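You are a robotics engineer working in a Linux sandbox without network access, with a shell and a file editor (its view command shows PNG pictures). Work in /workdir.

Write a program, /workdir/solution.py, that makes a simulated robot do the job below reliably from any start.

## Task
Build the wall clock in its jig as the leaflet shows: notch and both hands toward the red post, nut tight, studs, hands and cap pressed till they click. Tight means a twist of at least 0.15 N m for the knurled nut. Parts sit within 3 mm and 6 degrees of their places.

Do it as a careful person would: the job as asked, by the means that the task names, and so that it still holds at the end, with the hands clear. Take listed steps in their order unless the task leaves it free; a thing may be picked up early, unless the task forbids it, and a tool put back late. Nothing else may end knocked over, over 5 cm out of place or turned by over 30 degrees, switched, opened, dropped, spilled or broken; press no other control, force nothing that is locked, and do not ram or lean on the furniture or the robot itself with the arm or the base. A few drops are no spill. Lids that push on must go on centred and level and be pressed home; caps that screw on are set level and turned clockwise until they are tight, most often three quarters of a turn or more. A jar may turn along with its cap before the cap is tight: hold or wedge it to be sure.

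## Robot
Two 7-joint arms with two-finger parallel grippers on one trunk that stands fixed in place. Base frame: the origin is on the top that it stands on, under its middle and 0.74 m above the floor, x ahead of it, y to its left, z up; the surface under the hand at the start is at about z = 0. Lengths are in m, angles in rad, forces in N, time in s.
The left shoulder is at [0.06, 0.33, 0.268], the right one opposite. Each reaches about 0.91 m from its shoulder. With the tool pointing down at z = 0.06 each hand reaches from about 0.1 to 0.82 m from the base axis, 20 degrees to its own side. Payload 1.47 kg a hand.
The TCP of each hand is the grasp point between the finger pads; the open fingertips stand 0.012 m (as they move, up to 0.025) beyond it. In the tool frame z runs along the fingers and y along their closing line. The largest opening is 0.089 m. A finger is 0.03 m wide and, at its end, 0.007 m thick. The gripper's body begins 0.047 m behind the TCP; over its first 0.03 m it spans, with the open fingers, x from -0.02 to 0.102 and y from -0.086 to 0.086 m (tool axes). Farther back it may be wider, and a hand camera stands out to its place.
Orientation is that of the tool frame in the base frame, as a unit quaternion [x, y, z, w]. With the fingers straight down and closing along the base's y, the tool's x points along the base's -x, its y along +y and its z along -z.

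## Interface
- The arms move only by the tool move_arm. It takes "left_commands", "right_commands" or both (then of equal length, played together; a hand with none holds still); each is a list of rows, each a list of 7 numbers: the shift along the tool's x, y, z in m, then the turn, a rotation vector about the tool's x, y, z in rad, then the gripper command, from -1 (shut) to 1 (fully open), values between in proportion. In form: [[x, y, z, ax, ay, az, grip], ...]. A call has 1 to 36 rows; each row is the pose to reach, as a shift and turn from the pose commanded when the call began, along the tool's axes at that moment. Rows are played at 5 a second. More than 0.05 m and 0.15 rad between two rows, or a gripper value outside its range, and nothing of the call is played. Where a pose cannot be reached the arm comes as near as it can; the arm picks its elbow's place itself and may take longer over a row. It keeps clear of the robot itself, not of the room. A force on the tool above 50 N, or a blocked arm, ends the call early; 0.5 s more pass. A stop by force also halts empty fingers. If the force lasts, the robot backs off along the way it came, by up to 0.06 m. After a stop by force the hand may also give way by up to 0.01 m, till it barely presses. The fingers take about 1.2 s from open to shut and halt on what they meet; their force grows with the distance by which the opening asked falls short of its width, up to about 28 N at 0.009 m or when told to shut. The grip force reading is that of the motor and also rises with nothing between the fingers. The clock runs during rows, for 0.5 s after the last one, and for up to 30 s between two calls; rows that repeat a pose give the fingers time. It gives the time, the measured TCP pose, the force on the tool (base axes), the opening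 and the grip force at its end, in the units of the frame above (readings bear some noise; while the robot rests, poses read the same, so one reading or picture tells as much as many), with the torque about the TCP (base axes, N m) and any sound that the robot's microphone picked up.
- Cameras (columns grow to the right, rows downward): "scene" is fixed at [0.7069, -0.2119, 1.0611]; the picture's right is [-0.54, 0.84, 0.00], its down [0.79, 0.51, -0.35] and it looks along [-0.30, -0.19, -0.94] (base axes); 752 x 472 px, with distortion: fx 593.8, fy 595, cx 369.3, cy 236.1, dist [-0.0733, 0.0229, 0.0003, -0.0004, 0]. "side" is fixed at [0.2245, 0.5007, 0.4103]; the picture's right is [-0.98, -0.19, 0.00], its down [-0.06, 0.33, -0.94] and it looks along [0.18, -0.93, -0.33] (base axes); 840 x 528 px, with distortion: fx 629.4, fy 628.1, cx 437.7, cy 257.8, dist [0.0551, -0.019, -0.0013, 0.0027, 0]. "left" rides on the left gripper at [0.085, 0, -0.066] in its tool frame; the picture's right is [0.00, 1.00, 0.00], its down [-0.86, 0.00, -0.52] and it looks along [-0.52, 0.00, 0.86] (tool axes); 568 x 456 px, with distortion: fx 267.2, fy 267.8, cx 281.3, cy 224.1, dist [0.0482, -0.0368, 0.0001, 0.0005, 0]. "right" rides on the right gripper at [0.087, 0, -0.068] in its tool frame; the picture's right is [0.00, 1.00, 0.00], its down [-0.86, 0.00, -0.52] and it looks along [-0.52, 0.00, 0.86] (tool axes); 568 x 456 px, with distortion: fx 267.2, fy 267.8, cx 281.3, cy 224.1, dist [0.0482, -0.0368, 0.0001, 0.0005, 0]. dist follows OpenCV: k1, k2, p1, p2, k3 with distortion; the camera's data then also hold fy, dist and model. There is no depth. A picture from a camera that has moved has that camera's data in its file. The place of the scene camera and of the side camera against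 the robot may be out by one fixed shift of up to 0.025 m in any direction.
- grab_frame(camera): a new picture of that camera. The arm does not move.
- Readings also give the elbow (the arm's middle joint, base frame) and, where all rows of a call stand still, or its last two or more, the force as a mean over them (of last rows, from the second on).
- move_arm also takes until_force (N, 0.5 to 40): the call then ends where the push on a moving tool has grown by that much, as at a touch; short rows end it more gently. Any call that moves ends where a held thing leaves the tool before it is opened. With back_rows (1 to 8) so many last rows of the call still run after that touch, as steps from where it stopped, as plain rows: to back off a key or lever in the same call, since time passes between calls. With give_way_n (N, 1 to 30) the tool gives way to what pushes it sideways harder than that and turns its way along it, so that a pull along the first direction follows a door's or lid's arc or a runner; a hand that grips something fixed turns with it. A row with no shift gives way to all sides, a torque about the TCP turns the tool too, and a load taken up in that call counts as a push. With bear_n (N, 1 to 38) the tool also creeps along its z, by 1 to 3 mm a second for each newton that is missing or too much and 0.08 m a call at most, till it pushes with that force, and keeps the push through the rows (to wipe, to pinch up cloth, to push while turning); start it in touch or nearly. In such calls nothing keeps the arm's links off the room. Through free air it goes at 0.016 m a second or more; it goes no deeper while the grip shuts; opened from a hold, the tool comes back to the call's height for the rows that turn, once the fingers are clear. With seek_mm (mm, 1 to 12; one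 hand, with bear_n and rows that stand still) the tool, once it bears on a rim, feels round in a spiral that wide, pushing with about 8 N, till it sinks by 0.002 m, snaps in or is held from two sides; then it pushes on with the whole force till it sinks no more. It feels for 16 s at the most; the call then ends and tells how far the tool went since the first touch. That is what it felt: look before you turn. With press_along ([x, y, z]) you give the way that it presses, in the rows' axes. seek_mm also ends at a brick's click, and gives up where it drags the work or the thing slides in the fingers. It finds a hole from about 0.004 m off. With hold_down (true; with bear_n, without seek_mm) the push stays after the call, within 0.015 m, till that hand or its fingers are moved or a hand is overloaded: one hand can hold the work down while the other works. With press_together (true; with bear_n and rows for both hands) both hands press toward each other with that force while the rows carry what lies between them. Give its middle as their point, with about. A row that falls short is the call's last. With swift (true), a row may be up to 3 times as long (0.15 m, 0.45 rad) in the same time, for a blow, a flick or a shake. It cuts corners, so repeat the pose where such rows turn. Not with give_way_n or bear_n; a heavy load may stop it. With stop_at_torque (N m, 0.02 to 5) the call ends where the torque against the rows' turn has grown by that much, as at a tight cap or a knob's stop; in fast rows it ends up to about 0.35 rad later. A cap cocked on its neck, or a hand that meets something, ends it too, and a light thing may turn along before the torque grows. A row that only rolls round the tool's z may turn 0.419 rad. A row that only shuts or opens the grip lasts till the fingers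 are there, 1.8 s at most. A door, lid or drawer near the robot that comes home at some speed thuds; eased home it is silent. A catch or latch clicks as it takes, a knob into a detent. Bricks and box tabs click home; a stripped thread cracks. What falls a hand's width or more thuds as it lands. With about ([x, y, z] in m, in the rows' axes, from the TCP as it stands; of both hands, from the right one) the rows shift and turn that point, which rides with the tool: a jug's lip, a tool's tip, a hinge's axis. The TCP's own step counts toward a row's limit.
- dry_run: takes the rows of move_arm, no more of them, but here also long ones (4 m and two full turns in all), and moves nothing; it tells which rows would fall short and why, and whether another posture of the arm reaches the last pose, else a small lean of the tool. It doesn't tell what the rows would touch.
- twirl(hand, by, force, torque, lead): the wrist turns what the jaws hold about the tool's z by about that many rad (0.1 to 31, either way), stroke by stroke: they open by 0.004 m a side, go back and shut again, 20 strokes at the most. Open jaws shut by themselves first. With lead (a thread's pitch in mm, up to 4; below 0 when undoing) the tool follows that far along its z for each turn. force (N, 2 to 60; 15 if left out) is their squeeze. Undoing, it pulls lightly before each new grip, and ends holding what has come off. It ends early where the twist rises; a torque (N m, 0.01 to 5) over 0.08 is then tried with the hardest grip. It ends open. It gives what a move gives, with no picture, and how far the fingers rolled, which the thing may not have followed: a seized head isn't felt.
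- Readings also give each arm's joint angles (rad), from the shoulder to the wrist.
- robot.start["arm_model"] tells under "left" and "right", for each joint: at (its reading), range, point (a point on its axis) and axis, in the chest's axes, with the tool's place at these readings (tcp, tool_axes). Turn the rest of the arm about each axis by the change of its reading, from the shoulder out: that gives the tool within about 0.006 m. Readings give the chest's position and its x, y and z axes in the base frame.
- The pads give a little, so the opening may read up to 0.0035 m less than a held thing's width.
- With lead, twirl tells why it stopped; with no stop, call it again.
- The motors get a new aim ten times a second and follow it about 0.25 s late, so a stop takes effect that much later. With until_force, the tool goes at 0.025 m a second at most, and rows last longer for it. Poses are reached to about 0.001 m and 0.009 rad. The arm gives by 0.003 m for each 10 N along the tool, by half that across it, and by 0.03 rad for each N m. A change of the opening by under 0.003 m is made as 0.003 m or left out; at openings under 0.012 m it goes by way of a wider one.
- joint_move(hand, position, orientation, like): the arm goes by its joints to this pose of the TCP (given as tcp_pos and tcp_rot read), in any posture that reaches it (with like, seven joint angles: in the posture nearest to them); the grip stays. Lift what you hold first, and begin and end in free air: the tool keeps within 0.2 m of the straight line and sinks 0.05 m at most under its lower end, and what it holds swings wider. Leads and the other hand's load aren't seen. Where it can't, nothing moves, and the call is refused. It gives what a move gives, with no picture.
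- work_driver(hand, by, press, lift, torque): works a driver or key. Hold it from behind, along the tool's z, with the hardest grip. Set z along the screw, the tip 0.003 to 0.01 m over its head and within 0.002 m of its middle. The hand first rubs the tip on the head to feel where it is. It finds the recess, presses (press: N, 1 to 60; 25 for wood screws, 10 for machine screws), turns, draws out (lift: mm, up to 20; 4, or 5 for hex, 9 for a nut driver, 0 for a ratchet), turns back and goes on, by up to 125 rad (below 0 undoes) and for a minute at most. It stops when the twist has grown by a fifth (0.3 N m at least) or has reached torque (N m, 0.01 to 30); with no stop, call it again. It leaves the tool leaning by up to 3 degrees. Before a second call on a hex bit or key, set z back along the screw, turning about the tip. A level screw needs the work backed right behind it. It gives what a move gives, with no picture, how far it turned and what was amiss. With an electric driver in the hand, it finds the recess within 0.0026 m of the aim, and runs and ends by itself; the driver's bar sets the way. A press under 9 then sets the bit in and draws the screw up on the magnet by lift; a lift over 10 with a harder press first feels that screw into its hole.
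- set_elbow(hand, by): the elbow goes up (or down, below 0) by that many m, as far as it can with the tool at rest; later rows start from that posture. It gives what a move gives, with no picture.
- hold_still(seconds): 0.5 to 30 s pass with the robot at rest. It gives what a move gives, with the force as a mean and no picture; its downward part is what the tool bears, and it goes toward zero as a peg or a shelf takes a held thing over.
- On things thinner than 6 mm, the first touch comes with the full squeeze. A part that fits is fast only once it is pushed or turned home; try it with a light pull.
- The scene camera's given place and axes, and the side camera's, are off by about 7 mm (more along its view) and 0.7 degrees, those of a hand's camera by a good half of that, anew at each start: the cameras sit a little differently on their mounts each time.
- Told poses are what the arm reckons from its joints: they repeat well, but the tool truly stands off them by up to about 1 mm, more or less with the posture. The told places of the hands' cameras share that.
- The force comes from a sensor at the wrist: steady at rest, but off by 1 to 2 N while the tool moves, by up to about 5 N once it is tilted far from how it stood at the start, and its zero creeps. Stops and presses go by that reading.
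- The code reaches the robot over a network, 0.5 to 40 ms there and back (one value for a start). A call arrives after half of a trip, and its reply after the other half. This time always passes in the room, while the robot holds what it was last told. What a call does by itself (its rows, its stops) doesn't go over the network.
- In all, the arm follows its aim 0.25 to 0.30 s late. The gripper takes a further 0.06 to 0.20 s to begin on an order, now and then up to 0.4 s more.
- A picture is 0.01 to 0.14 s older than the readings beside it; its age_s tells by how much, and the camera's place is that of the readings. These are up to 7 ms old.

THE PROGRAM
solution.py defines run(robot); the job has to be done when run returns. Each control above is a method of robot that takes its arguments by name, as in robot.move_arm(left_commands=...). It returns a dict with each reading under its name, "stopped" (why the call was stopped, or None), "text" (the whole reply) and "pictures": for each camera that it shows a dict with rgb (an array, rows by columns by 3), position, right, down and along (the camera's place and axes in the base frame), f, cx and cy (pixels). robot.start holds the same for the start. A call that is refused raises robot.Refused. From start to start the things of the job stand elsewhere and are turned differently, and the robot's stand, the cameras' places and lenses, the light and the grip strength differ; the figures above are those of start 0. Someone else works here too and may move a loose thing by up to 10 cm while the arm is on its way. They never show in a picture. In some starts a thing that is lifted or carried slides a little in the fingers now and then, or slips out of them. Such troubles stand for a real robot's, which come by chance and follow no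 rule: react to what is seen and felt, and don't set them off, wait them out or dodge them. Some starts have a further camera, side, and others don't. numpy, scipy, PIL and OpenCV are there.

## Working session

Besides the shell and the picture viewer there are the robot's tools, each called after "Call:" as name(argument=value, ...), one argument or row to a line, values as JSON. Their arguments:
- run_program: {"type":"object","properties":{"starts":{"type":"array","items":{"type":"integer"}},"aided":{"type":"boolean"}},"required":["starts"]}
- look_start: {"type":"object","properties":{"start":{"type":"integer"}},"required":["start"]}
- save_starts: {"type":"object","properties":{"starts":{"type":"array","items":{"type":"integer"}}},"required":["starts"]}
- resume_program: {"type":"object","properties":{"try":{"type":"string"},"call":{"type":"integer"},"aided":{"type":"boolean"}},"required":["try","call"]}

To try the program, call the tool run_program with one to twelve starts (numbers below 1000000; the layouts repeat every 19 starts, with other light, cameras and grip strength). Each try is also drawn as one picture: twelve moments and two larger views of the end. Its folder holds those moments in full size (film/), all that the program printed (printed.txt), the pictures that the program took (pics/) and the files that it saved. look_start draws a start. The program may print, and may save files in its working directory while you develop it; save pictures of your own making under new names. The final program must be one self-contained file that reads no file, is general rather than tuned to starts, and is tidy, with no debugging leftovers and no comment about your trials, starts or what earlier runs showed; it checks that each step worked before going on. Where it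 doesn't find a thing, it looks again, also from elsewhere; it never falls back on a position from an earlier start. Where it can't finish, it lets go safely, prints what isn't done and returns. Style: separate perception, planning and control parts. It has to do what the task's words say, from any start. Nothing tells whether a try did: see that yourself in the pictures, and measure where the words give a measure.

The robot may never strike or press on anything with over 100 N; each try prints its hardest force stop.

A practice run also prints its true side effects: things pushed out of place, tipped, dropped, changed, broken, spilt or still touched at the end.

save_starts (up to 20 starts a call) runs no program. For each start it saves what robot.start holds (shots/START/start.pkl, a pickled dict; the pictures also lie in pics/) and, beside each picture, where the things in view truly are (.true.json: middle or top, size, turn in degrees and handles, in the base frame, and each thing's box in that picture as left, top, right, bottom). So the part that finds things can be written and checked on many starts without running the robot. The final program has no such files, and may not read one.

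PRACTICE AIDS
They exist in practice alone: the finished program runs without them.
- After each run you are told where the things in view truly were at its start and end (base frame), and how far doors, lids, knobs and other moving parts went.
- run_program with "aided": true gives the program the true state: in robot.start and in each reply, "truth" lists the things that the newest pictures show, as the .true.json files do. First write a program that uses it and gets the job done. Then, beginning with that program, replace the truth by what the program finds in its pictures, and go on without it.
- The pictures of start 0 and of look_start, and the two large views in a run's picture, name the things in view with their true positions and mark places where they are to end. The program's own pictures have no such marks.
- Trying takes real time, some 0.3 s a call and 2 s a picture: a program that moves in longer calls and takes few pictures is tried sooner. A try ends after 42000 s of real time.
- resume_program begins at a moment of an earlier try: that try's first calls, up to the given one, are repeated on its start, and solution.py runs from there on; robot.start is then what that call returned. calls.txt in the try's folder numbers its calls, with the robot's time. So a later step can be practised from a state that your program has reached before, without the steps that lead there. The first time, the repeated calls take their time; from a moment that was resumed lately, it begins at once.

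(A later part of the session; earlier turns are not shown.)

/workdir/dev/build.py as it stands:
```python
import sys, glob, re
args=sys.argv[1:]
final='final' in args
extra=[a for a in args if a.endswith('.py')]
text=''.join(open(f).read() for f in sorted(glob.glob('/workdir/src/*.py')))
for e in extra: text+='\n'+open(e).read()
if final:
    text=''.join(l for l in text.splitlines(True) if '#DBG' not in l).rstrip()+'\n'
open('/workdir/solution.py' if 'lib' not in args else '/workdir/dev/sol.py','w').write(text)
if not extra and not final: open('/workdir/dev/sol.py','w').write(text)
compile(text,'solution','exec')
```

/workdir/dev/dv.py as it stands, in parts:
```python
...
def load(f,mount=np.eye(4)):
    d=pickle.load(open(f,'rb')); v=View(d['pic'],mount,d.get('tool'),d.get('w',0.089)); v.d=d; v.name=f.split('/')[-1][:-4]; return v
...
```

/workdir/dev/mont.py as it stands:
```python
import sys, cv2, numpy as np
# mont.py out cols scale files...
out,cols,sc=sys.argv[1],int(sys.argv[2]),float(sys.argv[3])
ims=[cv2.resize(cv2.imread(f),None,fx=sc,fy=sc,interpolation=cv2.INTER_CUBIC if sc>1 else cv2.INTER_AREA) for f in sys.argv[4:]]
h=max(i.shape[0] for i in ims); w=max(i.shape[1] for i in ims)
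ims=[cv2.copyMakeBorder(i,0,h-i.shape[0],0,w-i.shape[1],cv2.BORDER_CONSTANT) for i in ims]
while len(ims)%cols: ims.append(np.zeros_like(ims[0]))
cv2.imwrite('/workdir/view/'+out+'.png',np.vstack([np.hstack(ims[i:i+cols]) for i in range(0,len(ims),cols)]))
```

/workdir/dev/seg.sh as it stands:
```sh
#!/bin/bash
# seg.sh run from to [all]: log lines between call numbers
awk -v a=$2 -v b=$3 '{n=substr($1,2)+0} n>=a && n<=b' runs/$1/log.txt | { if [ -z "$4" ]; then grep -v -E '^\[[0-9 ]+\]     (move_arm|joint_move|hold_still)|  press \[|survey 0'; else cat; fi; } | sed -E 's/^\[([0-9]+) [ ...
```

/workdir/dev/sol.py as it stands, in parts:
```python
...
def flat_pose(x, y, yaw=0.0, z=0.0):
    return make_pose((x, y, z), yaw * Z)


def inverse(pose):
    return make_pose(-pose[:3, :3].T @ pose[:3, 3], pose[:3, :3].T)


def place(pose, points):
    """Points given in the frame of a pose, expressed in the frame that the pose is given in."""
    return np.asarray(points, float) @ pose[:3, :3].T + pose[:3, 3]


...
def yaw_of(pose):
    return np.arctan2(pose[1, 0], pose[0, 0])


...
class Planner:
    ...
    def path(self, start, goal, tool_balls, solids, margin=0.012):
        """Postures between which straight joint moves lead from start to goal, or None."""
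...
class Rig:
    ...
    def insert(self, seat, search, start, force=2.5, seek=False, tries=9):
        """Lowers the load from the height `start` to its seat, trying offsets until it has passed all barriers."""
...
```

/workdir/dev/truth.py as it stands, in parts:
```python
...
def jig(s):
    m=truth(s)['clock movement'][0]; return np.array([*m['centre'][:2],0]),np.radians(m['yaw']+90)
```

```bash
cd /workdir && grep -n STEP runs/029_start17/log.txt | tr '\n' ';'; echo; W=200 bash dev/seg.sh 029_start17 329 640 | grep -v -E "NO WAY 0 0|shaft \[0" | head -120
```

```text
1:[0 0 0] STEP 0 finding the jig and the parts;59:[49 69 67] STEP 1 making room;125:[115 162 141] STEP 2 measuring the shaft;128:[115 162 141] STEP 3 the hanger;170:[150 207 181] STEP 4 the rubber washer;192:[167 226 196] STEP 5 the clock face;230:[202 278 236] STEP 6 the brass washer;271:[236 323 281] STEP 7 putting the nut on;357:[320 433 364] STEP 8 tightening the nut;378:[335 656 643] STEP 9 hour stud 1;468:[414 748 726] STEP 10 hour stud 2;606:[521 876 862] STEP 11 hour stud 3;1303:[1153 1796 1497] STEP 12 hour stud 4;1999:[1784 2717 2180] STEP 13 the hour hand;2133:[1868 2826 2393] STEP 14 the minute hand;
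329 seated nut [0. 0. 0.] 8.149e-15 0.0
329 TRUTH knurled nut tool [ -0.9 0.1 -52.5] jig [ 0.2 -0.8 52.5] yaw -116 tilt 1 0 [0.126, 0.136]
335 dial [ 0.27 -1.23 72.57] [0.199 0.042 0.402] 0.911
335 TRUTH poured clock face tool [1.4 0.8 0.7] jig [ 1.3 -1. -0.6] yaw 0 tilt 0 0 [0.065, 0.072]
335 STEP 9 hour stud 1
341 inspect stud 2 [-1.4 0.71 0.85] [-0.322 0.945 -0.042] 0.037
341 TRUTH hour stud tool [-0. 0.8 0.4] jig [ 0.8 -0.3 -0.4] yaw -101 tilt 92 92 [0.0, 0.012]
349 relocate [ 0.82 -2.06 -1.77] [ 0.446 0.145 -0.143] 0.050
349 TRUTH hour stud tool [ 2.2 -1. -1.3] jig [-0.1 -2.4 1.3] yaw -104 tilt 92 92 [0.0, 0.012]
352 take: touched True short -0.88
355 held [-16.23 -0.39 21.57] 12.1
359 TRUTH hour stud tool [ 1.6 -1.1 -0.8] jig [ 0.3 -1.9 0.8] yaw 39 tilt 92 92 [0.058, 0.071]
366 dial [ 1.48 -1.36 70.68] [ 0.299 -0.060 0.125] 0.960
366 TRUTH hour stud tool [ 2.3 -0.6 -0.9] jig [1.1 0.4 2.2] yaw 93 tilt 1 0 [0.09, 0.106]
372 insert stud offset [-0.05 0.08] -0.12 stop 73.35 True
382 TRUTH hour stud tool [-2. -0.4 0. ] jig [ 2. -0.3 -0. ] yaw 54 tilt 0 0 [0.067, 0.083]
384 take: touched False short 0.12
386 held [-0.44 -0.09 27.2 ] 11.6
391 TRUTH hour stud tool [-1.5 -0.6 0.2] jig [ 1.5 -0.6 -0.2] yaw 143 tilt 2 0 [0.113, 0.129]
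394 insert stud offset [0.01 0.11] 0.01 stop 76.3 True
395 TRUTH hour stud tool [-0.1 -0.2 0.3] jig [ 0.2 0.1 -0.3] yaw 143 tilt 2 0 [0.07, 0.086]
401 insert stud offset [-0.14 -0.74] -0.14 stop 74.3 True
406 press from [0.21 0.49 0.1 ] True
414 TRUTH hour stud tool [ 0.2 -1.9 0. ] jig [ 1.9 -0.2 -0. ] yaw -127 tilt 0 0 [0.066, 0.082]
414 STEP 10 hour stud 2
420 inspect stud 2 [0.3 3.11 0.69] [-0.999 -0.028 -0.031] 0.056
420 TRUTH hour stud tool [ 0.2 -1.3 1. ] jig [ 1. -0.8 -1. ] yaw -174 tilt 92 92 [-0.002, 0.014]
430 relocate [ 0.43 -0.11 -0.84] [-0.016 0.232 0.299] 0.030
430 TRUTH hour stud tool [1.7 0. 0.1] jig [ 1.2 -1.2 -0.1] yaw -174 tilt 92 92 [-0.002, 0.014]
436 take: touched True short -0.88
439 held [-16.43 0.02 19.97] 11.6
443 TRUTH hour stud tool [ 2.4 -0.4 0.3] jig [ 2. -1.4 -0.3] yaw 5 tilt 92 92 [0.056, 0.073]
449 dial [ 1.51 -0.83 70.63] [ 0.248 -0.040 0.436] 0.960
449 TRUTH hour stud tool [ 1.2 -0.4 0.1] jig [ 0.2 -0.3 1.2] yaw 118 tilt 1 0 [0.09, 0.105]
454 insert stud offset [-0.22 0.04] 0.16 stop 71.32 True
464 TRUTH hour stud tool [ 0.3 -0.5 -0. ] jig [ 0.6 -0.3 -0. ] yaw 83 tilt 0 0 [0.067, 0.083]
468 take: touched False short -0.08
470 held [ 0.46 -0.04 27. ] 11.6
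475 TRUTH hour stud tool [ 0.2 -1.3 -0.2] jig [ 1.3 -0.2 0.2] yaw 84 tilt 1 0 [0.113, 0.129]
479 insert stud offset [0.03 0.09] -0.03 stop 74.7 True
484 press from [ 0.31 0.32 -0. ] True
497 press from [ 0.51 0.22 -2.1 ] True
510 press from [ 0.51 0.02 -0. ] True
519 UNCLICKED the stud at 6 o'clock
521 TRUTH hour stud tool [ 3.1 -3.5 -3. ] jig [ 3.5 -3.1 3. ] yaw -6 tilt 5 0 [0.069, 0.086]
521 STEP 11 hour stud 3
521 NO WAY 36 0
521 inspect stud 0 [ 0. 0. -0.92] [ 0. 0. -1.] 1.0
521 TRUTH hour stud tool [ 1.2 -2.4 2. ] jig [ 2.4 -1.2 -2. ] yaw -66 tilt 92 180 [0.0, 0.012]
523 missing ['stud']
525 missing ['stud']
562 found stud [ 115.11 -249.58 3.47] [ 0.917 0.397 -0.029] 0.068
562 missing []
562 NO WAY 36 0
562 inspect stud 0 [0. 0. 1.53] [ 0. 0. -1.] 1.0
562 TRUTH hour stud tool [-2.4 0.4 1.6] jig [ 1.8 -1.2 -2. ] yaw -66 tilt 92 180 [0.0, 0.012]
564 missing ['stud']
566 missing ['stud']
604 found stud [ 114.77 -249.85 2.5 ] [ 0.918 0.394 -0.031] 0.047
604 missing []
604 NO WAY 36 0
604 inspect stud 0 [0. 0. 2.5] [ 0. 0. -1.] 1.0
604 TRUTH hour stud tool [-2.1 0.1 1.7] jig [ 1.4 -1.2 -2. ] yaw -66 tilt 92 180 [0.0, 0.012]
606 missing ['stud']
608 missing ['stud']
```

```bash
cd /workdir && W=200 bash dev/seg.sh 029_start17 400 414 all; W=200 bash dev/seg.sh 029_start17 479 521 all; ls runs/029_start17/ | grep -E "^0(4|5)" | tr '\n' ' '
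```

```text
400 move_arm p [ 371.6 -448.8 108.1] F [0.6 0.3 0.1] w 11.6 
401 move_arm {'until_force': 2.5} p [ 371.3 -449.1 101.5] OFF [-0.09 -0.16 -4.2 ] 0.004 F [0.4 0.2 0.1] w 11.6 stopped in row 9 (right hand): touch
401 insert stud offset [-0.14 -0.74] -0.14 stop 74.3 True
402 move_arm p [ 371.7 -448.8 101.9] F [ 1.7 1.7 -0.3] w 19.2 
403 move_arm p [ 371.9 -448.6 132. ] F [0.7 0.2 0.2] w 19.2 
404 move_arm p [ 371.8 -448.5 131.8] F [0.6 0.3 0. ] w 0.0 
405 move_arm p [ 372.4 -448.9 121.5] F [0.6 0.3 0.2] w 0.0 
406 move_arm {'until_force': 2.5} p [ 372.7 -448.3 107.5] OFF [ 0.19 0.49 -4.1 ] 0.004 F [0.2 0.4 1.2] w 0.0 stopped in row 17 (right hand): touch
406 press from [0.21 0.49 0.1 ] True
407 move_arm p [ 372.2 -448.3 107.2] OFF [-0.64 0.77 -1.85] 0.006 F [0.9 0.2 3.5] w 0.0 
407 press [ 0.7 -0.2 2.3] [-0.29 0.49 -0.3 ] False
408 move_arm p [ 372.3 -448.8 106.9] OFF [-1.95 0.94 -3.52] 0.007 F [0.2 0.5 7.5] w 0.0 
408 press [0. 0.1 6.3] [-0.19 -0.01 -0.6 ] False
409 move_arm p [ 372. -448.7 106.7] OFF [-2.89 1.4 -5.47] 0.008 F [ 0.6 -0.2 10.7] w 0.0 
409 press [ 0.4 -0.6 9.5] [-0.49 0.09 -0.8 ] False
410 move_arm p [ 372. -448.4 105.6] OFF [-3.57 2.26 -6.38] 0.008 F [ 0. 0.2 13. ] w 0.0 heard: snap
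410 press [-0.2 -0.2 11.8] [-0.49 0.39 -1.9 ] True
411 move_arm p [ 373.3 -448.7 107.4] F [0.6 0.2 0.1] w 0.0 
412 move_arm p [ 372.2 -448.3 136.9] F [0.4 0.3 0. ] w 0.0 
413 hold_still {'seconds': 0.5} p [ 372.6 -448.5 137.4] F [0.5 0.3 0.1] w 0.0 
414 TRUTH hour stud tool [ 0.2 -1.9 0. ] jig [ 1.9 -0.2 -0. ] yaw -127 tilt 0 0 [0.066, 0.082]
414 STEP 10 hour stud 2
479 move_arm {'until_force': 2.5} p [ 485.1 -335.2 101.7] OFF [-0.23 0.2 -4.7 ] 0.001 F [-0.2 -0.4 0.2] w 11.6 stopped in row 9 (right hand): touch
479 insert stud offset [0.03 0.09] -0.03 stop 74.7 True
480 move_arm p [ 485.1 -335.2 101.8] F [ 0.4 -0.2 0.4] w 19.6 
481 move_arm p [ 484.3 -335.1 132.2] F [ 0.5 -0.2 0.4] w 19.6 
482 move_arm p [ 484.5 -335.2 132.3] F [ 0.5 -0.1 0.4] w 0.0 
483 move_arm p [ 484.8 -334.5 121.1] F [ 0.5 -0.3 0.5] w 0.0 
484 move_arm {'until_force': 2.5} p [ 485. -334.4 107.4] OFF [ 0.01 0.44 -4. ] 0.001 F [ 0.3 -0.2 1.1] w 0.0 stopped in row 17 (right hand): touch
484 press from [ 0.31 0.32 -0. ] True
485 move_arm p [ 484.9 -334.3 107.3] OFF [-0.95 1.39 -2.45] 0.004 F [ 0.9 -0.4 3.8] w 0.0 
485 press [ 0.6 -0.2 2.7] [ 0.21 0.42 -0.1 ] False
486 move_arm p [ 485.1 -334.5 107.2] OFF [-2.06 2.22 -4.75] 0.008 F [0.1 0.4 8.9] w 0.0 
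486 press [-0.2 0.6 7.8] [ 0.41 0.22 -0.2 ] False
487 move_arm p [ 484.5 -334.1 106.7] OFF [-2.74 2.88 -6.86] 0.012 F [ 1.8 -0.4 10.3] w 0.0 
487 press [ 1.5 -0.2 9.2] [-0.19 0.62 -0.7 ] False
488 move_arm p [ 484.5 -333.7 106. ] OFF [-2.97 3.7 -8.33] 0.015 F [ 2.7 0.6 12.8] w 0.0 
488 press [ 2.4 0.8 11.7] [-0.19 1.02 -1.4 ] False
489 move_arm p [ 484.7 -333.6 105.8] OFF [ -3.63 3.79 -10.09] 0.015 F [ 1.2 0.3 15.9] w 0.0 
489 press [ 0.9 0.5 14.8] [ 0.01 1.12 -1.6 ] False
490 move_arm p [ 484.7 -333.5 105.5] OFF [ -4.53 4.33 -12.12] 0.018 F [ 1.5 -0.1 19. ] w 0.0 
490 press [ 1.2 0.1 17.9] [ 0.01 1.22 -1.9 ] False
491 move_arm p [ 484.9 -333.2 104.9] OFF [ -5.2 5.21 -13.77] 0.023 F [ 2.4 -0.2 21.4] w 0.0 
491 press [ 2.1 0. 20.3] [ 0.21 1.52 -2.5 ] False
492 move_arm p [ 484.9 -330.4 98.8] OFF [-3.62 7.47 -9.69] 0.026 F [ 7.8 5.1 12.2] w 0.0 
492 press [ 7.5 5.3 11.1] [ 0.21 4.32 -8.6 ] False
493 move_arm p [ 484.4 -334.6 106.9] F [ 0.6 -0.2 0.1] w 0.0 
494 move_arm p [ 484.5 -334.6 137.2] F [ 0.5 -0.1 0.1] w 0.0 
495 move_arm p [ 484.6 -334.6 137. ] F [ 0.6 -0.1 0.2] w 0.0 
496 move_arm p [ 484.6 -334.4 121. ] F [ 0.5 -0.3 0.6] w 0.0 
497 move_arm {'until_force': 2.5} p [ 485.2 -334.5 105.3] OFF [-0.21 0.51 -1.9 ] 0.001 F [ 0.1 -0.2 0.9] w 0.0 stopped in row 18 (right hand): touch
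497 press from [ 0.51 0.22 -2.1 ] True
498 move_arm p [ 484.7 -334.3 105.4] OFF [-0.81 1.26 -2.65] 0.004 F [ 0.8 -0.1 3.7] w 0.0 
498 press [0.7 0.1 2.8] [0.01 0.42 0.1 ] False
499 move_arm p [ 484.7 -334.4 105.3] OFF [-1.78 1.88 -4.92] 0.006 F [0.4 0.5 8.6] w 0.0 
499 press [0.3 0.7 7.7] [0.01 0.32 0. ] False
500 move_arm p [ 484.4 -334.2 105.2] OFF [-2.68 2.41 -7.31] 0.012 F [ 1.6 -0.8 11.1] w 0.0 
500 press [ 1.5 -0.6 10.2] [-0.29 0.52 -0.1 ] False
501 move_arm p [ 485. -333.7 103.8] OFF [-3.13 3.87 -8.06] 0.015 F [ 2.8 0.1 11.5] w 0.0 
501 press [ 2.7 0.3 10.6] [ 0.31 1.02 -1.5 ] False
502 move_arm p [ 485.4 -332.9 101.9] OFF [-3.15 4.69 -8.03] 0.017 F [ 4.2 1.2 11.9] w 0.0 
502 press [ 4.1 1.4 11. ] [ 0.71 1.82 -3.4 ] False
503 move_arm p [ 486.2 -332.1 101. ] OFF [-3.37 4.92 -8.66] 0.019 F [ 4.7 1.4 11.5] w 0.0 
503 press [ 4.6 1.6 10.6] [ 1.51 2.62 -4.3 ] False
504 move_arm p [ 487.1 -330.9 98. ] OFF [-3.29 5.28 -7.06] 0.019 F [5.6 2. 9.6] w 0.0 
504 press [5.5 2.2 8.7] [ 2.41 3.82 -7.3 ] False
505 move_arm p [ 485. -334.6 106.3] F [0.4 0.5 2.9] w 0.0 
506 move_arm p [ 484.3 -334.5 137.7] F [ 0.5 -0.2 0.1] w 0.0 
507 move_arm p [ 484.7 -334.5 137.4] F [ 0.4 -0.2 0.2] w 0.0 
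508 move_arm p [ 484.5 -334.3 121.7] F [0.5 0. 0.4] w 0.0 
509 move_arm p [ 484.7 -334.5 121. ] F [ 0.2 -0.1 0.5] w 0.0 
510 move_arm {'until_force': 2.5} p [ 485.2 -334.7 107.4] OFF [-0.19 0.43 -4. ] 0.001 F [ 0.3 -0.1 1.1] w 0.0 stopped in row 17 (right hand): touch
510 press from [ 0.51 0.02 -0. ] True
511 move_arm p [ 484.5 -334.6 106.5] OFF [-0.72 0.96 -1.66] 0.005 F [1.8 0.9 3.4] w 0.0 
511 press [1.5 1. 2.3] [-0.26 0.27 -0.9 ] False
512 move_arm p [ 484.4 -333.4 104.7] OFF [-0.76 1.85 -2.05] 0.007 F [1.8 0.3 3.3] w 0.0 
512 press [1.5 0.4 2.2] [-0.36 1.47 -2.7 ] False
513 move_arm p [ 484.4 -333.4 104.5] OFF [-1.5 2.17 -4.03] 0.007 F [1.1 0.5 6.2] w 0.0 
513 press [0.8 0.6 5.1] [-0.36 1.47 -2.9 ] False
514 move_arm p [ 484.2 -333.3 104.4] OFF [-2.33 2.58 -6.3 ] 0.011 F [1.9 0.5 9.2] w 0.0 
514 press [1.6 0.6 8.1] [-0.56 1.57 -3. ] False
515 move_arm p [ 484.3 -333.1 103.6] OFF [-3.04 3.01 -7.66] 0.015 F [ 2.8 0.4 11.7] w 0.0 
515 press [ 2.5 0.5 10.6] [-0.46 1.77 -3.8 ] False
516 move_arm p [ 485. -331.8 101.8] OFF [-3.06 4.39 -7.79] 0.019 F [ 4. 1.6 11.8] w 0.0 
516 press [ 3.7 1.7 10.7] [ 0.24 3.07 -5.6 ] False
517 move_arm p [ 486. -330.8 99.5] OFF [-3.54 4.93 -7.13] 0.019 F [ 4.7 1.8 10.7] w 0.0 
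517 press [4.4 1.9 9.6] [ 1.24 4.07 -7.9 ] False
518 move_arm p [ 484.5 -334.7 107.4] F [0. 0.3 1. ] w 0.0 
519 move_arm p [ 484.2 -334.6 137.1] F [ 0.5 -0.2 0.4] w 0.0 
519 UNCLICKED the stud at 6 o'clock
520 hold_still {'seconds': 0.5} p [ 484.3 -334.7 136.8] F [ 0.5 -0.1 0.2] w 0.0 
521 TRUTH hour stud tool [ 3.1 -3.5 -3. ] jig [ 3.5 -3.1 3. ] yaw -6 tilt 5 0 [0.069, 0.086]
521 STEP 11 hour stud 3
521 NO WAY 36 0
521 inspect stud 0 [ 0. 0. -0.92] [ 0. 0. -1.] 1.0
521 TRUTH hour stud tool [ 1.2 -2.4 2. ] jig [ 2.4 -1.2 -2. ] yaw -66 tilt 92 180 [0.0, 0.012]
0414_pressed.pkl 0417_inspect.pkl 0420_inspect.pkl 0427_aside.pkl 0430_hover.pkl 0443_held.pkl 0449_aim.pkl 0464_station.pkl 0475_held.pkl 0521_pressed.pkl 0523_v.pkl 0525_v.pkl 0527_v.pkl 0530_survey.pkl 0534_survey.pkl 0537_survey.pkl 0542_survey.pkl 0546_survey.pkl 0549_survey.pkl 0554_survey.pkl 0558_survey.pkl 0562_survey.pkl 0564_v.pkl 0566_v.pkl 0568_v.pkl 0572_survey.pkl 0576_survey.pkl 0579_survey.pkl 0583_survey.pkl 0588_survey.pkl 0591_survey.pkl 0596_survey.pkl 
```

```bash
cd /workdir && for r in 023_start0 029_start3 029_start5 029_start15 029_start17; do echo == $r; awk '/press from/{if(s)print s; s=$1" "; for(i=6;i<=NF;i++)s=s $i" "; s=s"::"} /  press \[/{gsub(/\[ */,"[");gsub(/ *\]/,"]"); n=split($0,a,/[][]/); split(a[4],f," "); split(a[6],d," "); s=s" "f[3]"/"d[3]; if($NF=="True")s=s" SNAP"} /STEP (9|1[0-9])|STEP 8 hour/{if(s)print s; s=""; print $4,$5,$6,$7,$8}END{print s}' runs/$r/log.txt | cut -c1-230; done
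```

```text
== 023_start0
STEP 8 hour stud 1
[364 [-0.15 -0.1 0.3 ] True :: 2.6/-0.2 5.6/-0.3 8.7/-0.9 11.8/-1. 15.2/-1.4 18.6/-2.3 SNAP
STEP 9 hour stud 2
[447 [ 0.22 -0.16 0.4 ] True :: 3.9/-0.2 7.6/-0.6 10.2/-1.1 13.2/-1.4 15.1/-2.1 SNAP
STEP 10 hour stud 3
[523 [0.41 0.07 0.3 ] True :: 2.6/-0.1 6./-0.2 9.2/-0.4 12.7/-0.6 13.7/-2.1 SNAP
STEP 11 hour stud 4
[584 [ 0.78 -0.29 0.2 ] True :: 4.3/-0.1 6.4/0. 9.8/-1. 12.1/-1.5 15.8/-1.7 18.4/-2.2 19.9/-2.9 SNAP
STEP 12 the hour hand
[641 [-0.2 -0.18 0.21] True :: 5./-0.2 7.9/-0.3 10.8/-0.3 13.8/-1.3 SNAP
STEP 13 the minute hand
[696 [ 0.71 -0.52 0.91] True :: 4.2/-0.1 7./-0.5 10.2/-0.7 11.9/-1.4 SNAP
STEP 14 the cap 

== 029_start3
STEP 9 hour stud 1
[380 [ 0.78 -0.12 -0.3 ] True :: 3./-0.3 5.8/-0.4 10.6/-0.6 13.7/-0.8 15./-1.7 SNAP
STEP 10 hour stud 2
[464 [ 0.33 0.09 -0.3 ] True :: 2.9/-0.2 5.8/-0.3 9.4/-0.7 12./-1.3 16.1/-1.8 8.5/-8.7
[475 [ 0.63 0.49 -0.5 ] True :: 1.7/-1.5 2.5/-3.3 5.3/-3.5 8.8/-3.8 8.8/-6.3 7.1/-9.4
[486 [0.23 0.49 1.1 ] True :: 1.3/-1.7 1.6/-4. 3.1/-5.7 5.3/-5.9 7.6/-7.1
STEP 11 hour stud 3
STEP 12 hour stud 4
STEP 13 the hour hand
[1698 [ 0.35 -0.45 2.11] True :: 2.9/-0.2 7.7/-0.4 10.5/-0.9 13.9/-1. 17.7/-1.2 21.6/-1.3 23.1/-1.8 SNAP
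STEP 14 the minute hand
[1737 [0.75 0.35 2.41] True :: 2.1/-0.2 5.5/-0.5 9.8/-0.9 11.9/-1.5 SNAP
STEP 15 the cap 

== 029_start5
STEP 9 hour stud 1
[388 [ 0.48 -0.45 -1. ] True :: 3.9/-0.2 7.3/-0.5 9.1/-0.8 9.7/-2.7 14.7/-2.7 17.7/-2.7 22.8/-2.8 26.7/-2.8 29.9/-2.8 35./-2.8 38.1/-2.8 42./-2.9
[407 [ 0.08 0.05 -1.3 ] True :: 3.7/-0.3 6.9/-0.4 8.1/-1.8 11.3/-2.3 14.6/-2.3 18.8/-2.3 22.6/-2.4 27.1/-2.4 32./-2.4 36./-2.4 37.8/-2.4 41.9/-2.4
[425 [ 0.18 -0.65 -1.2 ] True :: 3.9/-0.2 6.7/-0.7 7.1/-2.3 10.7/-2.6 14.6/-2.6 17.4/-2.6 22.6/-2.6 26.8/-2.7 29.8/-2.7 34.9/-2.7 37.8/-2.7 41.7/-2.7
STEP 10 hour stud 2
[502 [ 0.15 0.02 -1.3 ] True :: 3.3/-0.1 6.9/-0.4 9.1/-1.5 12.1/-1.9 SNAP
STEP 11 hour stud 3
[609 [ 0.72 -0.08 -1. ] True :: 4.1/-0.1 6.8/-0.3 10.1/-1.2 11.7/-2.4 7.8/-7.7
[619 [ 0.12 -0.08 -3.6 ] False ::
[623 [ 0.22 0.22 -3.1 ] True :: 2.8/-0.3 5.7/-0.5 8.1/-2. 7.9/-5. 6.2/-8.9
STEP 12 hour stud 4
STEP 13 the hour hand
[1115 [ 0.12 0.48 -1.09] True :: 3.8/-0.1 8.1/-0.3 10.6/-0.3 15.7/-0.5 17.9/-1.2 SNAP
STEP 14 the minute hand
[1156 [ 0.72 0.28 -0.59] True :: 3./-0.1 6.4/-0.2 10.3/-0.3 15.1/-0.4 18.7/-0.5 20.4/-1.6 SNAP
STEP 15 the cap 
[1199 [ 0.42 0.08 -0.4 ] True :: 3.5/-0.1 7.7/-0.3 10.3/-0.4 14.7/-0.8 18.7/-0.9 20.2/-1.8 SNAP
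== 029_start15
STEP 9 hour stud 1
[1037 [ 0.12 -0.07 -0. ] True :: 2.4/-0.1 5.5/-1. 5.9/-2.5 10.7/-2.7 13.8/-2.7 16.8/-2.7 20.5/-2.7 24.1/-2.7 29./-2.7 32.9/-2.8 35.7/-2.8 39.3/-2.8 44.7/-2.8
[1055 [-0.18 0.23 -0.1 ] True :: 2.7/-0.1 5.5/-1. 6.7/-2.7 9.7/-2.7 14.8/-2.7 18.3/-2.7 21.6/-2.7 24.4/-2.7 28./-2.7 33.4/-2.8 36.5/-2.8 39.9/-2.8 43.2/-2.8
[1074 [ 0.22 0.03 -0.1 ] True :: 2.4/-0.1 5.4/-0.9 6.6/-2.6 11.5/-2.6 14.6/-2.6 17.6/-2.6 21.2/-2.6 25.2/-2.6 28./-2.6 34.3/-2.7 36.3/-2.7 41.6/-2.7
STEP 10 hour stud 2
[1199 [-0.12 0.16 0.1 ] True :: 3.8/-0.2 5.8/-1.1 7.1/-2.5 8.2/-3.7 9./-4.9 5.8/-10.
[1210 [ 0.18 -0.14 -0.1 ] True :: 4.4/-0.1 6.3/-0.6 8.1/-1.6 7.7/-4.3 7.3/-6.5 6.7/-8.3
[1221 [ 0.18 -0.44 -0. ] True :: 3.6/-0.1 5.3/-0.8 6.5/-2.3 7.6/-3.8 7.5/-5.7 7.5/-7. 6.2/-10.7
STEP 11 hour stud 3
[1297 [ 0.4 -0.1 2.8] True :: 2.3/-0.3 4.8/-1. 5./-3.2 4.9/-5.6 4.4/-8.1
[1308 [ 0.1 -0.3 -1.2] True :: 0.5/-2.8 2.4/-3. 4.6/-4.5 5.2/-6.4 5.5/-8.7
[1320 [-0.4 0.4 -3.5] False ::
STEP 12 hour stud 4
[1368 [0.46 0.22 0.1 ] True :: 4./-0.2 6./-0.6 7.5/-1.9 8.1/-3.7 7.7/-5.5 6./-9.1
[1382 [ 0.16 -0.58 -1.9 ] True :: 3.9/-0.2 5.1/-0.9 6.3/-2.5 6.8/-3.7 4.4/-7.5
[1393 [ 0.56 -0.08 -2.4 ] True :: 3.6/-0.2 4.8/-1.5 5.7/-2.2 5.9/-4.5 3.6/-8.4
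STEP 13 the hour hand
[1460 [ 0.41 -0.15 0.31] True :: 4.5/-0.1 7.6/-0.2 10.6/-0.7 15.9/-0.8 18.2/-0.9 21.5/-1. 23.2/-1.9 SNAP
STEP 14 the minute hand
[1502 [ 0.81 -0.45 0.51] True :: 4.6/-0.3 7.5/-0.4 11.3/-0.5 14.2/-1.5 SNAP
STEP 15 the cap 
[1553 [0.91 0.15 0.6 ] True :: 4.8/-0.2 7./-0.3 10.7/-0.4 14.9/-0.5 18.3/-0.6 21.2/-0.7 24./-1.8 SNAP
== 029_start17
STEP 9 hour stud 1
[406 [0.21 0.49 0.1 ] True :: 2.3/-0.3 6.3/-0.6 9.5/-0.8 11.8/-1.9 SNAP
STEP 10 hour stud 2
[484 [ 0.31 0.32 -0. ] True :: 2.7/-0.1 7.8/-0.2 9.2/-0.7 11.7/-1.4 14.8/-1.6 17.9/-1.9 20.3/-2.5 11.1/-8.6
[497 [ 0.51 0.22 -2.1 ] True :: 2.8/0.1 7.7/0. 10.2/-0.1 10.6/-1.5 11./-3.4 10.6/-4.3 8.7/-7.3
[510 [ 0.51 0.02 -0. ] True :: 2.3/-0.9 2.2/-2.7 5.1/-2.9 8.1/-3. 10.6/-3.8 10.7/-5.6 9.6/-7.9
STEP 11 hour stud 3
STEP 12 hour stud 4
STEP 13 the hour hand
[1821 [ 0.15 -0.67 -0.19] True :: 2.4/-0.1 6.1/-0.4 10.1/-0.8 13.9/-1.3 17.4/-1.4 21.9/-1.5 25.9/-1.2 30.3/-1.3 32.3/-1.3 36./-1.3 39.3/-1.4 42.9/-1.4
[1838 [ 0.35 -0.57 -0.19] True :: 2.2/-0.2 6.3/-0.5 9.5/-0.7 13.5/-1.3 18.2/-1.5 20.6/-2.4 25.5/-2.5 27.4/-2.5 33.1/-2.6 36.1/-2.6 39./-2.7 42.6/-2.7
[1855 [-0.05 -0.27 -2.59] True :: 2.4/-0.1 6.2/-0.2 9.7/-0.2 15./-0.2 18.2/-0.2 21.4/-0.4 24.9/-0.4 30.6/-0.4 33.7/-0.4 36.7/-0.5 40.5/-0.4
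STEP 14 the minute hand
```

```bash
cd /workdir && cat dev/truth.py dev/off.py; python3 dev/build.py lib >/dev/null; cat > dev/t30.py <<'E'
import pickle,sys
sys.path.insert(0,'dev')
from sol import *
from truth import *
for k in range(19):
    s=pickle.load(open(f'shots/{k}/start.pkl','rb'))
    try: J=jig(k)
    except Exception as e: print(k,'nojig', s['left_tcp_pos'], s['right_tcp_pos']); continue
    if not isinstance(J,np.ndarray) or J.shape!=(4,4): J=flat_pose(J[0][0],J[0][1],J[1]) if len(J)==2 else J
    I=inverse(J)
    f=lambda p: np.round(place(I,p),2)
    print(k,np.round(J[:2,3],2),round(np.degrees(yaw_of(J))),'L',np.round(s['left_tcp_pos'],2),f(s['left_tcp_pos'])[:2],'R',np.round(s['right_tcp_pos'],2),f(s['right_tcp_pos'])[:2],'shL',f([.06,.33,0])[:2],'shR',f([.06,-.33,0])[:2],'elb',f(s['left_elbow'])[:2],f(s['right_elbow'])[:2])
print(np.array(s['arm_model']['right']['range']))
E
python3 dev/t30.py
```

```text
import json, glob, pickle, numpy as np
def truth(s):
    th={}
    for f in sorted(glob.glob(f'/workdir/shots/{s%19}/pics/*.true.json')):
        for t in json.load(open(f))['things']: th[(t['name'],tuple(t['centre']))]=t
    T={}
    for k in sorted(th): T.setdefault(k[0],[]).append(th[k])
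    if 'clock movement' not in T: T['clock movement']=[{'centre':[0.428,0.463,0.075],'yaw':-135}]
    return T
def jig(s):
    m=truth(s)['clock movement'][0]; return np.array([*m['centre'][:2],0]),np.radians(m['yaw']+90)
from dv import *
def tp(t,dy=0,z=0): return flat_pose(t['centre'][0],t['centre'][1],np.radians(t['yaw']+dy),z)
class Fake:
    def __init__(s,k): s.start=pickle.load(open(f'/workdir/shots/{k}/start.pkl','rb'))
def world(k):
    T=tr.truth(k); b=Bench(tjig(k)); r=Fake(k)
    if k==16:
        vs=[View(p,tool=Arm(r,c).pose if c in('left','right') else None) for c,p in r.start['pictures'].items()]
        b.jig=b.shaft=max((search([v],JIG_MARKS,(-.1,-.85),(.9,.85),np.radians([-45,-135]))[0] for v in vs),key=lambda x:x[0])[1]
    arm=min((Arm(r,s) for s in ('left','right')),key=lambda a:np.linalg.norm(a.kinematics.shoulder-b.jig[:3,3]))
    b.board=tp(T['parts board'][0],90) if 'parts board' in T else b.jig@flat_pose(0,-.25)
    b.leaflet=tp(T['leaflet'][0],90)@flat_pose(-.0935,0) if 'leaflet' in T else b.jig@flat_pose(.2,0)
    b.face=tp(T['poured clock face'][0],90,.0465); b.stand=b.face[:2,3]
    b.waiting={p:b.board@flat_pose(*p.slot,RIDGE_TOP) for p in BOARD_PARTS}
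    sh=arm.kinematics.shoulder*(1,-1,1); b.other_arm=[Column(sh,.1,0,.37)]
    for n,B in (('hour stud',STUD_BODY),('knurled nut',NUT_BODY),('white cap',CAP_BODY)):
        for t in T.get(n,[]):
            c=np.array(t['centre']); tl=np.radians(t['tilt']); y=np.radians(t['yaw'])
            if B is NUT_BODY and tl>.3:
                so=[jig_solids(b.jig)[0],board_solids(b.board)[0]]; q=c*(1,1,0)+.005*Z; g=[distance_to(so,q+1e-4*a)-distance_to(so,q) for a in (X,Y)]; y=np.arctan2(g[1],g[0])
            ax=heading(y)*np.sin(tl)+Z*np.cos(tl)
            b.loose.append(Item(B,axis_pose(B,c+(.003*ax if B is STUD_BODY else 0),ax)))
    return Rig(arm,b)
0 [ 0.46 -0.43] -135 L [ 0.46 -0.03  0.31] [-0.28 -0.28] R [ 0.37 -0.55  0.39] [0.16 0.02] shL [-0.25 -0.82] shR [ 0.22 -0.35] elb [-0.27 -0.71] [ 0.2 -0.4]
1 [ 0.5  -0.39] -135 L [ 0.32 -0.05  0.38] [-0.11 -0.37] R [ 0.42 -0.49  0.29] [0.12 0.01] shL [-0.2  -0.82] shR [ 0.27 -0.35] elb [-0.19 -0.78] [ 0.21 -0.41]
2 [0.36 0.25] -45 L [0.36 0.41 0.33] [-0.11  0.12] R [ 0.49 -0.05  0.34] [ 0.31 -0.12] shL [-0.27 -0.15] shR [ 0.2  -0.62] elb [-0.23 -0.29] [ 0.23 -0.54]
3 [0.46 0.43] -45 L [0.42 0.48 0.29] [-0.06  0.01] R [0.39 0.04 0.35] [ 0.22 -0.32] shL [-0.22 -0.35] shR [ 0.25 -0.82] elb [-0.19 -0.4 ] [ 0.25 -0.75]
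4 [0.5  0.39] -45 L [0.34 0.42 0.38] [-0.13 -0.1 ] R [0.32 0.04 0.37] [ 0.12 -0.38] shL [-0.27 -0.35] shR [ 0.2  -0.82] elb [-0.23 -0.5 ] [ 0.2  -0.79]
5 [ 0.53 -0.43] -135 L [ 0.5  -0.02  0.31] [-0.26 -0.31] R [ 0.39 -0.51  0.29] [ 0.16 -0.04] shL [-0.2  -0.87] shR [ 0.27 -0.4 ] elb [-0.23 -0.74] [ 0.21 -0.47]
6 [0.5  0.46] -45 L [0.37 0.45 0.39] [-0.08 -0.1 ] R [0.39 0.03 0.32] [ 0.23 -0.38] shL [-0.22 -0.4 ] shR [ 0.25 -0.87] elb [-0.18 -0.5 ] [ 0.25 -0.81]
7 [0.43 0.32] -45 L [0.37 0.39 0.34] [-0.09  0.  ] R [0.46 0.02 0.36] [ 0.24 -0.19] shL [-0.27 -0.25] shR [ 0.2  -0.72] elb [-0.27 -0.38] [ 0.21 -0.61]
8 [ 0.5  -0.39] -135 L [ 0.39 -0.03  0.32] [-0.18 -0.33] R [ 0.42 -0.48  0.3 ] [0.12 0.01] shL [-0.2  -0.82] shR [ 0.27 -0.35] elb [-0.2  -0.76] [ 0.2  -0.41]
9 [0.5  0.39] -45 L [0.38 0.42 0.37] [-0.1  -0.06] R [0.39 0.02 0.39] [ 0.19 -0.34] shL [-0.27 -0.35] shR [ 0.2  -0.82] elb [-0.22 -0.46] [ 0.2  -0.76]
10 [ 0.46 -0.43] -135 L [ 0.38 -0.07  0.37] [-0.2  -0.31] R [ 0.33 -0.5   0.38] [ 0.15 -0.04] shL [-0.25 -0.82] shR [ 0.22 -0.35] elb [-0.25 -0.73] [ 0.18 -0.45]
11 [0.43 0.39] -45 L [0.35 0.52 0.37] [-0.14  0.03] R [0.39 0.02 0.37] [ 0.24 -0.29] shL [-0.22 -0.3 ] shR [ 0.25 -0.77] elb [-0.19 -0.39] [ 0.25 -0.71]
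12 [ 0.5  -0.39] -135 L [ 0.39 -0.04  0.33] [-0.17 -0.32] R [ 0.33 -0.5   0.38] [ 0.2  -0.05] shL [-0.2  -0.82] shR [ 0.27 -0.35] elb [-0.2  -0.75] [ 0.23 -0.46]
13 [0.36 0.25] -45 L [0.37 0.52 0.32] [-0.18  0.2 ] R [0.39 0.03 0.31] [ 0.18 -0.13] shL [-0.27 -0.15] shR [ 0.2  -0.62] elb [-0.23 -0.22] [ 0.2  -0.56]
14 [0.5  0.39] -45 L [0.33 0.36 0.35] [-0.09 -0.14] R [0.38 0.08 0.31] [ 0.14 -0.3 ] shL [-0.27 -0.35] shR [ 0.2  -0.82] elb [-0.23 -0.53] [ 0.19 -0.73]
15 [ 0.46 -0.43] -135 L [ 0.39 -0.05  0.3 ] [-0.22 -0.32] R [ 0.39 -0.51  0.32] [0.11 0.01] shL [-0.25 -0.82] shR [ 0.22 -0.35] elb [-0.25 -0.75] [ 0.17 -0.42]
16 [0.43 0.46] -45 L [0.19 0.71 0.36] [-0.35  0.  ] R [0.32 0.05 0.39] [ 0.21 -0.37] shL [-0.17 -0.35] shR [ 0.3  -0.82] elb [-0.16 -0.38] [ 0.29 -0.78]
17 [ 0.43 -0.39] -135 L [ 0.32 -0.05  0.39] [-0.16 -0.32] R [ 0.39 -0.53  0.39] [0.12 0.07] shL [-0.25 -0.77] shR [ 0.22 -0.3 ] elb [-0.24 -0.73] [ 0.19 -0.34]
18 [ 0.53 -0.43] -135 L [ 0.46 -0.01  0.35] [-0.25 -0.35] R [ 0.39 -0.45  0.37] [ 0.11 -0.08] shL [-0.2  -0.87] shR [ 0.27 -0.4 ] elb [-0.22 -0.77] [ 0.21 -0.49]
[[-3.0543  3.0543]
 [-2.0246  2.0595]
 [-3.0543  3.0543]
 [-0.0524  3.1591]
 [-3.0543  3.0543]
 [-1.6581  3.1067]
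 [-3.0543  3.0543]]
```

```bash
cd /workdir && for r in 029_start3 029_start7 029_start2 029_start15; do echo == $r; W=260 bash dev/seg.sh $r 1 9 all | head -12; grep -m1 "jig " runs/$r/log.txt; done
```

```text
== 029_start3
1 joint_move p [ 442.4 -131.3 506. ] F [-0.2 0. 0.2] w 88.8 
2 joint_move p [ 371.9 -284.7 638.3] F [0. 0.1 0.3] w 88.8 
3 joint_move p [ 197.1 -436.3 417.3] F [-0.2 0.2 -0.1] w 88.8 
4 joint_move p [ 169.7 -472.6 463.9] OFF [42.37 17.05 25.19] 0.265 F [0.2 0.2 0.2] w 88.8 stops so far: 1, the hardest at 55 N | stopped (right hand): the force on the tool passed its limit at 55 N (the readings are from after the stop)
4 POSTURE differs 0.288 [-0.852 -0.817 0.042 1.99 -0.087 1.988 -2.443]
5 joint_move p [ 160.7 -480.6 463. ] OFF [172.86 1.68 -43. ] 0.929 F [-0.3 0.2 0. ] w 85.6 stops so far: 2, the hardest at 64 N | stopped (right hand): the force on the tool passed its limit at 64 N (the readings are from after the stop)
5 POSTURE differs 0.791 [-0.937 -0.853 0.049 2.019 -0.082 1.95 -2.454]
6 joint_move p [ 137.9 -496.7 460.8] OFF [208.81 1.25 -40.8 ] 1.144 F [-0.3 0.5 0.2] w 85.6 stops so far: 3, the hardest at 64 N | stopped (right hand): the force on the tool passed its limit at 58 N (the readings are from after the stop)
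6 POSTURE differs 1.005 [-1.073 -0.88 0.031 2.046 -0.077 1.913 -2.468]
7 joint_move p [ 115.8 -511. 463.4] OFF [183.88 9.71 -3.4 ] 1.005 F [ 0.1 -0.1 0.1] w 85.6 stops so far: 4, the hardest at 64 N | stopped (right hand): the force on the tool passed its limit at 50 N (the readings are from after the stop)
7 POSTURE differs 0.880 [-1.197 -0.867 0.019 2.035 -0.075 1.901 -2.457]
8 joint_move p [ 34.7 -453.1 486.2] F [0. 0.2 0.1] w 85.6 stops so far: 4, the hardest at 64 N
[0 0 0] STEP 0 finding the jig and the parts
== 029_start7
1 joint_move p [ 416.9 -221.1 642.7] F [-0.9 0.1 -0.4] w 88.8 
2 joint_move p [ 194.5 -473.6 517. ] F [0.2 0. 0.3] w 88.8 
3 joint_move p [ 161.6 -532. 470.2] OFF [ 69.8 21.2 -50.2] 0.359 F [0. 0. 0.] w 88.8 stops so far: 1, the hardest at 62 N | stopped (right hand): the force on the tool passed its limit at 62 N (the readings are from after the stop)
3 POSTURE differs 0.365 [-1.014 -0.693 -0.003 1.918 -0.075 1.916 -2.342]
4 joint_move p [ 104. -576.4 419.9] F [0.1 0.2 0.1] w 88.8 stops so far: 1, the hardest at 62 N
5 move_arm p [368.1 386.8 335.2] F [-0.2 0.1 0. ] w 30.4 stops so far: 1, the hardest at 62 N
6 joint_move p [461.6 278.2 266.3] F [-0.1 -0.4 0.3] w 30.4 stops so far: 1, the hardest at 62 N
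7 hold_still {'seconds': 0.5} p [461.6 278.2 266.1] F [-0.1 -0.3 0.2] w 30.4 stops so far: 1, the hardest at 62 N
9 joint_move p [395.3 307.2 182.8] F [-0.2 0.1 -0.1] w 30.4 stops so far: 1, the hardest at 62 N
[0 0 0] STEP 0 finding the jig and the parts
== 029_start2
1 joint_move p [ 457.8 -192.7 602.4] F [-0.2 0.4 0.1] w 88.8 
2 joint_move p [ 260.5 -257.5 783. ] OFF [0.69 0.39 1.56] 0.002 F [-0.4 0.1 -0.1] w 88.8 
3 joint_move p [ 120. -436.3 838.2] F [-0.5 0.2 -0.4] w 88.8 
4 joint_move p [ 14.2 -527.2 811.4] F [-0.4 0.2 -0.1] w 88.8 
5 joint_move p [-170.9 -485.9 770.3] F [-0.1 0.2 -0.6] w 88.8 
6 joint_move p [ -65. -546.3 421. ] F [-0.1 0.1 0. ] w 88.8 
7 move_arm p [364.4 411. 327.5] F [0. 0.1 0.2] w 29.6 
8 joint_move p [384.2 210.6 266.3] F [-0.1 -0.3 -0.1] w 29.6 
9 hold_still {'seconds': 0.5} p [384.2 210.7 266.5] F [-0.1 0.1 -0.2] w 29.6 
[0 0 0] STEP 0 finding the jig and the parts
== 029_start15
1 joint_move p [439.2 298.6 384.2] F [-0.2 -0.3 0. ] w 88.7 
2 joint_move p [252.5 490.6 420.2] F [ 0.1 -0.3 -0.3] w 88.7 
3 move_arm p [ 390.2 -508.3 318.1] F [-0.1 0. 0. ] w 30.4 
4 joint_move p [ 476.3 -419.2 266. ] F [0.1 0.1 0.3] w 30.4 
5 hold_still {'seconds': 0.5} p [ 475.8 -419.5 266.2] F [-0.1 -0.2 0.2] w 30.4 
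7 joint_move p [ 477.5 -475.8 182.8] F [-0.1 0.6 -0.4] w 30.4 
8 hold_still {'seconds': 0.5} p [ 477.7 -475.9 183.1] F [ 0. 0.8 -0.1] w 30.4 
[0 0 0] STEP 0 finding the jig and the parts
```

```bash
cd /workdir && for r in 029_start3 029_start7 029_start2 029_start15 029_start5 029_start17; do grep -m1 "\] jig " runs/$r/log.txt; grep -m1 "\] calib" runs/$r/log.txt; done; python3 dev/mont.py a 2 1 shots/3/pics/*scene.png shots/2/pics/*scene.png shots/3/pics/*right.png shots/16/pics/*scene.png
```

```text
[0 0 1] jig 0.9398712627712342 [0.46  0.425] -40.00000000000002
[38 53 36] calib [2.12 1.33 3.09] [0.1776 0.2391 0.0819] [462.82 427.69   0.  ] -45.03827264782837 0.8858007039783413
[0 0 1] jig 1.0771301626743865 [0.43 0.32] -40.00000000000002
[20 28 21] calib [ 0.86 -2.51 -2.62] [-0.0333  0.2214  0.0673] [427.78 322.11   0.  ] -44.88556591227162 0.931007845047673
[0 0 1] jig 1.0075517038611486 [0.355 0.255] -50.00000000000001
[19 32 22] calib [ 2.81  2.22 -8.83] [-0.1716 -0.4044  0.1688] [356.54 251.36   0.  ] -45.18856509576538 0.8854496298990941
[0 0 2] jig 1.0039820203200753 [ 0.46 -0.42] -130.0
[18 23 20] calib [0.79 1.98 7.07] [ 0.1026 -0.0802  0.012 ] [ 463.88 -427.5     0.  ] -134.84276565660136 0.8743054686607638
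[0 0 1] jig 0.9403380525103193 [ 0.535 -0.42 ] -130.0
[18 22 20] calib [-2.2  -0.77 -4.17] [ 0.1319 -0.4609  0.3687] [ 533.76 -427.14    0.  ] -135.27221931890986 0.9094552650153646
[0 0 1] jig 1.0678739167458289 [ 0.425 -0.4  ] -140.00000000000006
[18 23 20] calib [-1.96  1.38  4.28] [-0.4746  0.0734  0.0569] [ 429.8  -392.18    0.  ] -135.35354383119406 0.9114154199594456
```

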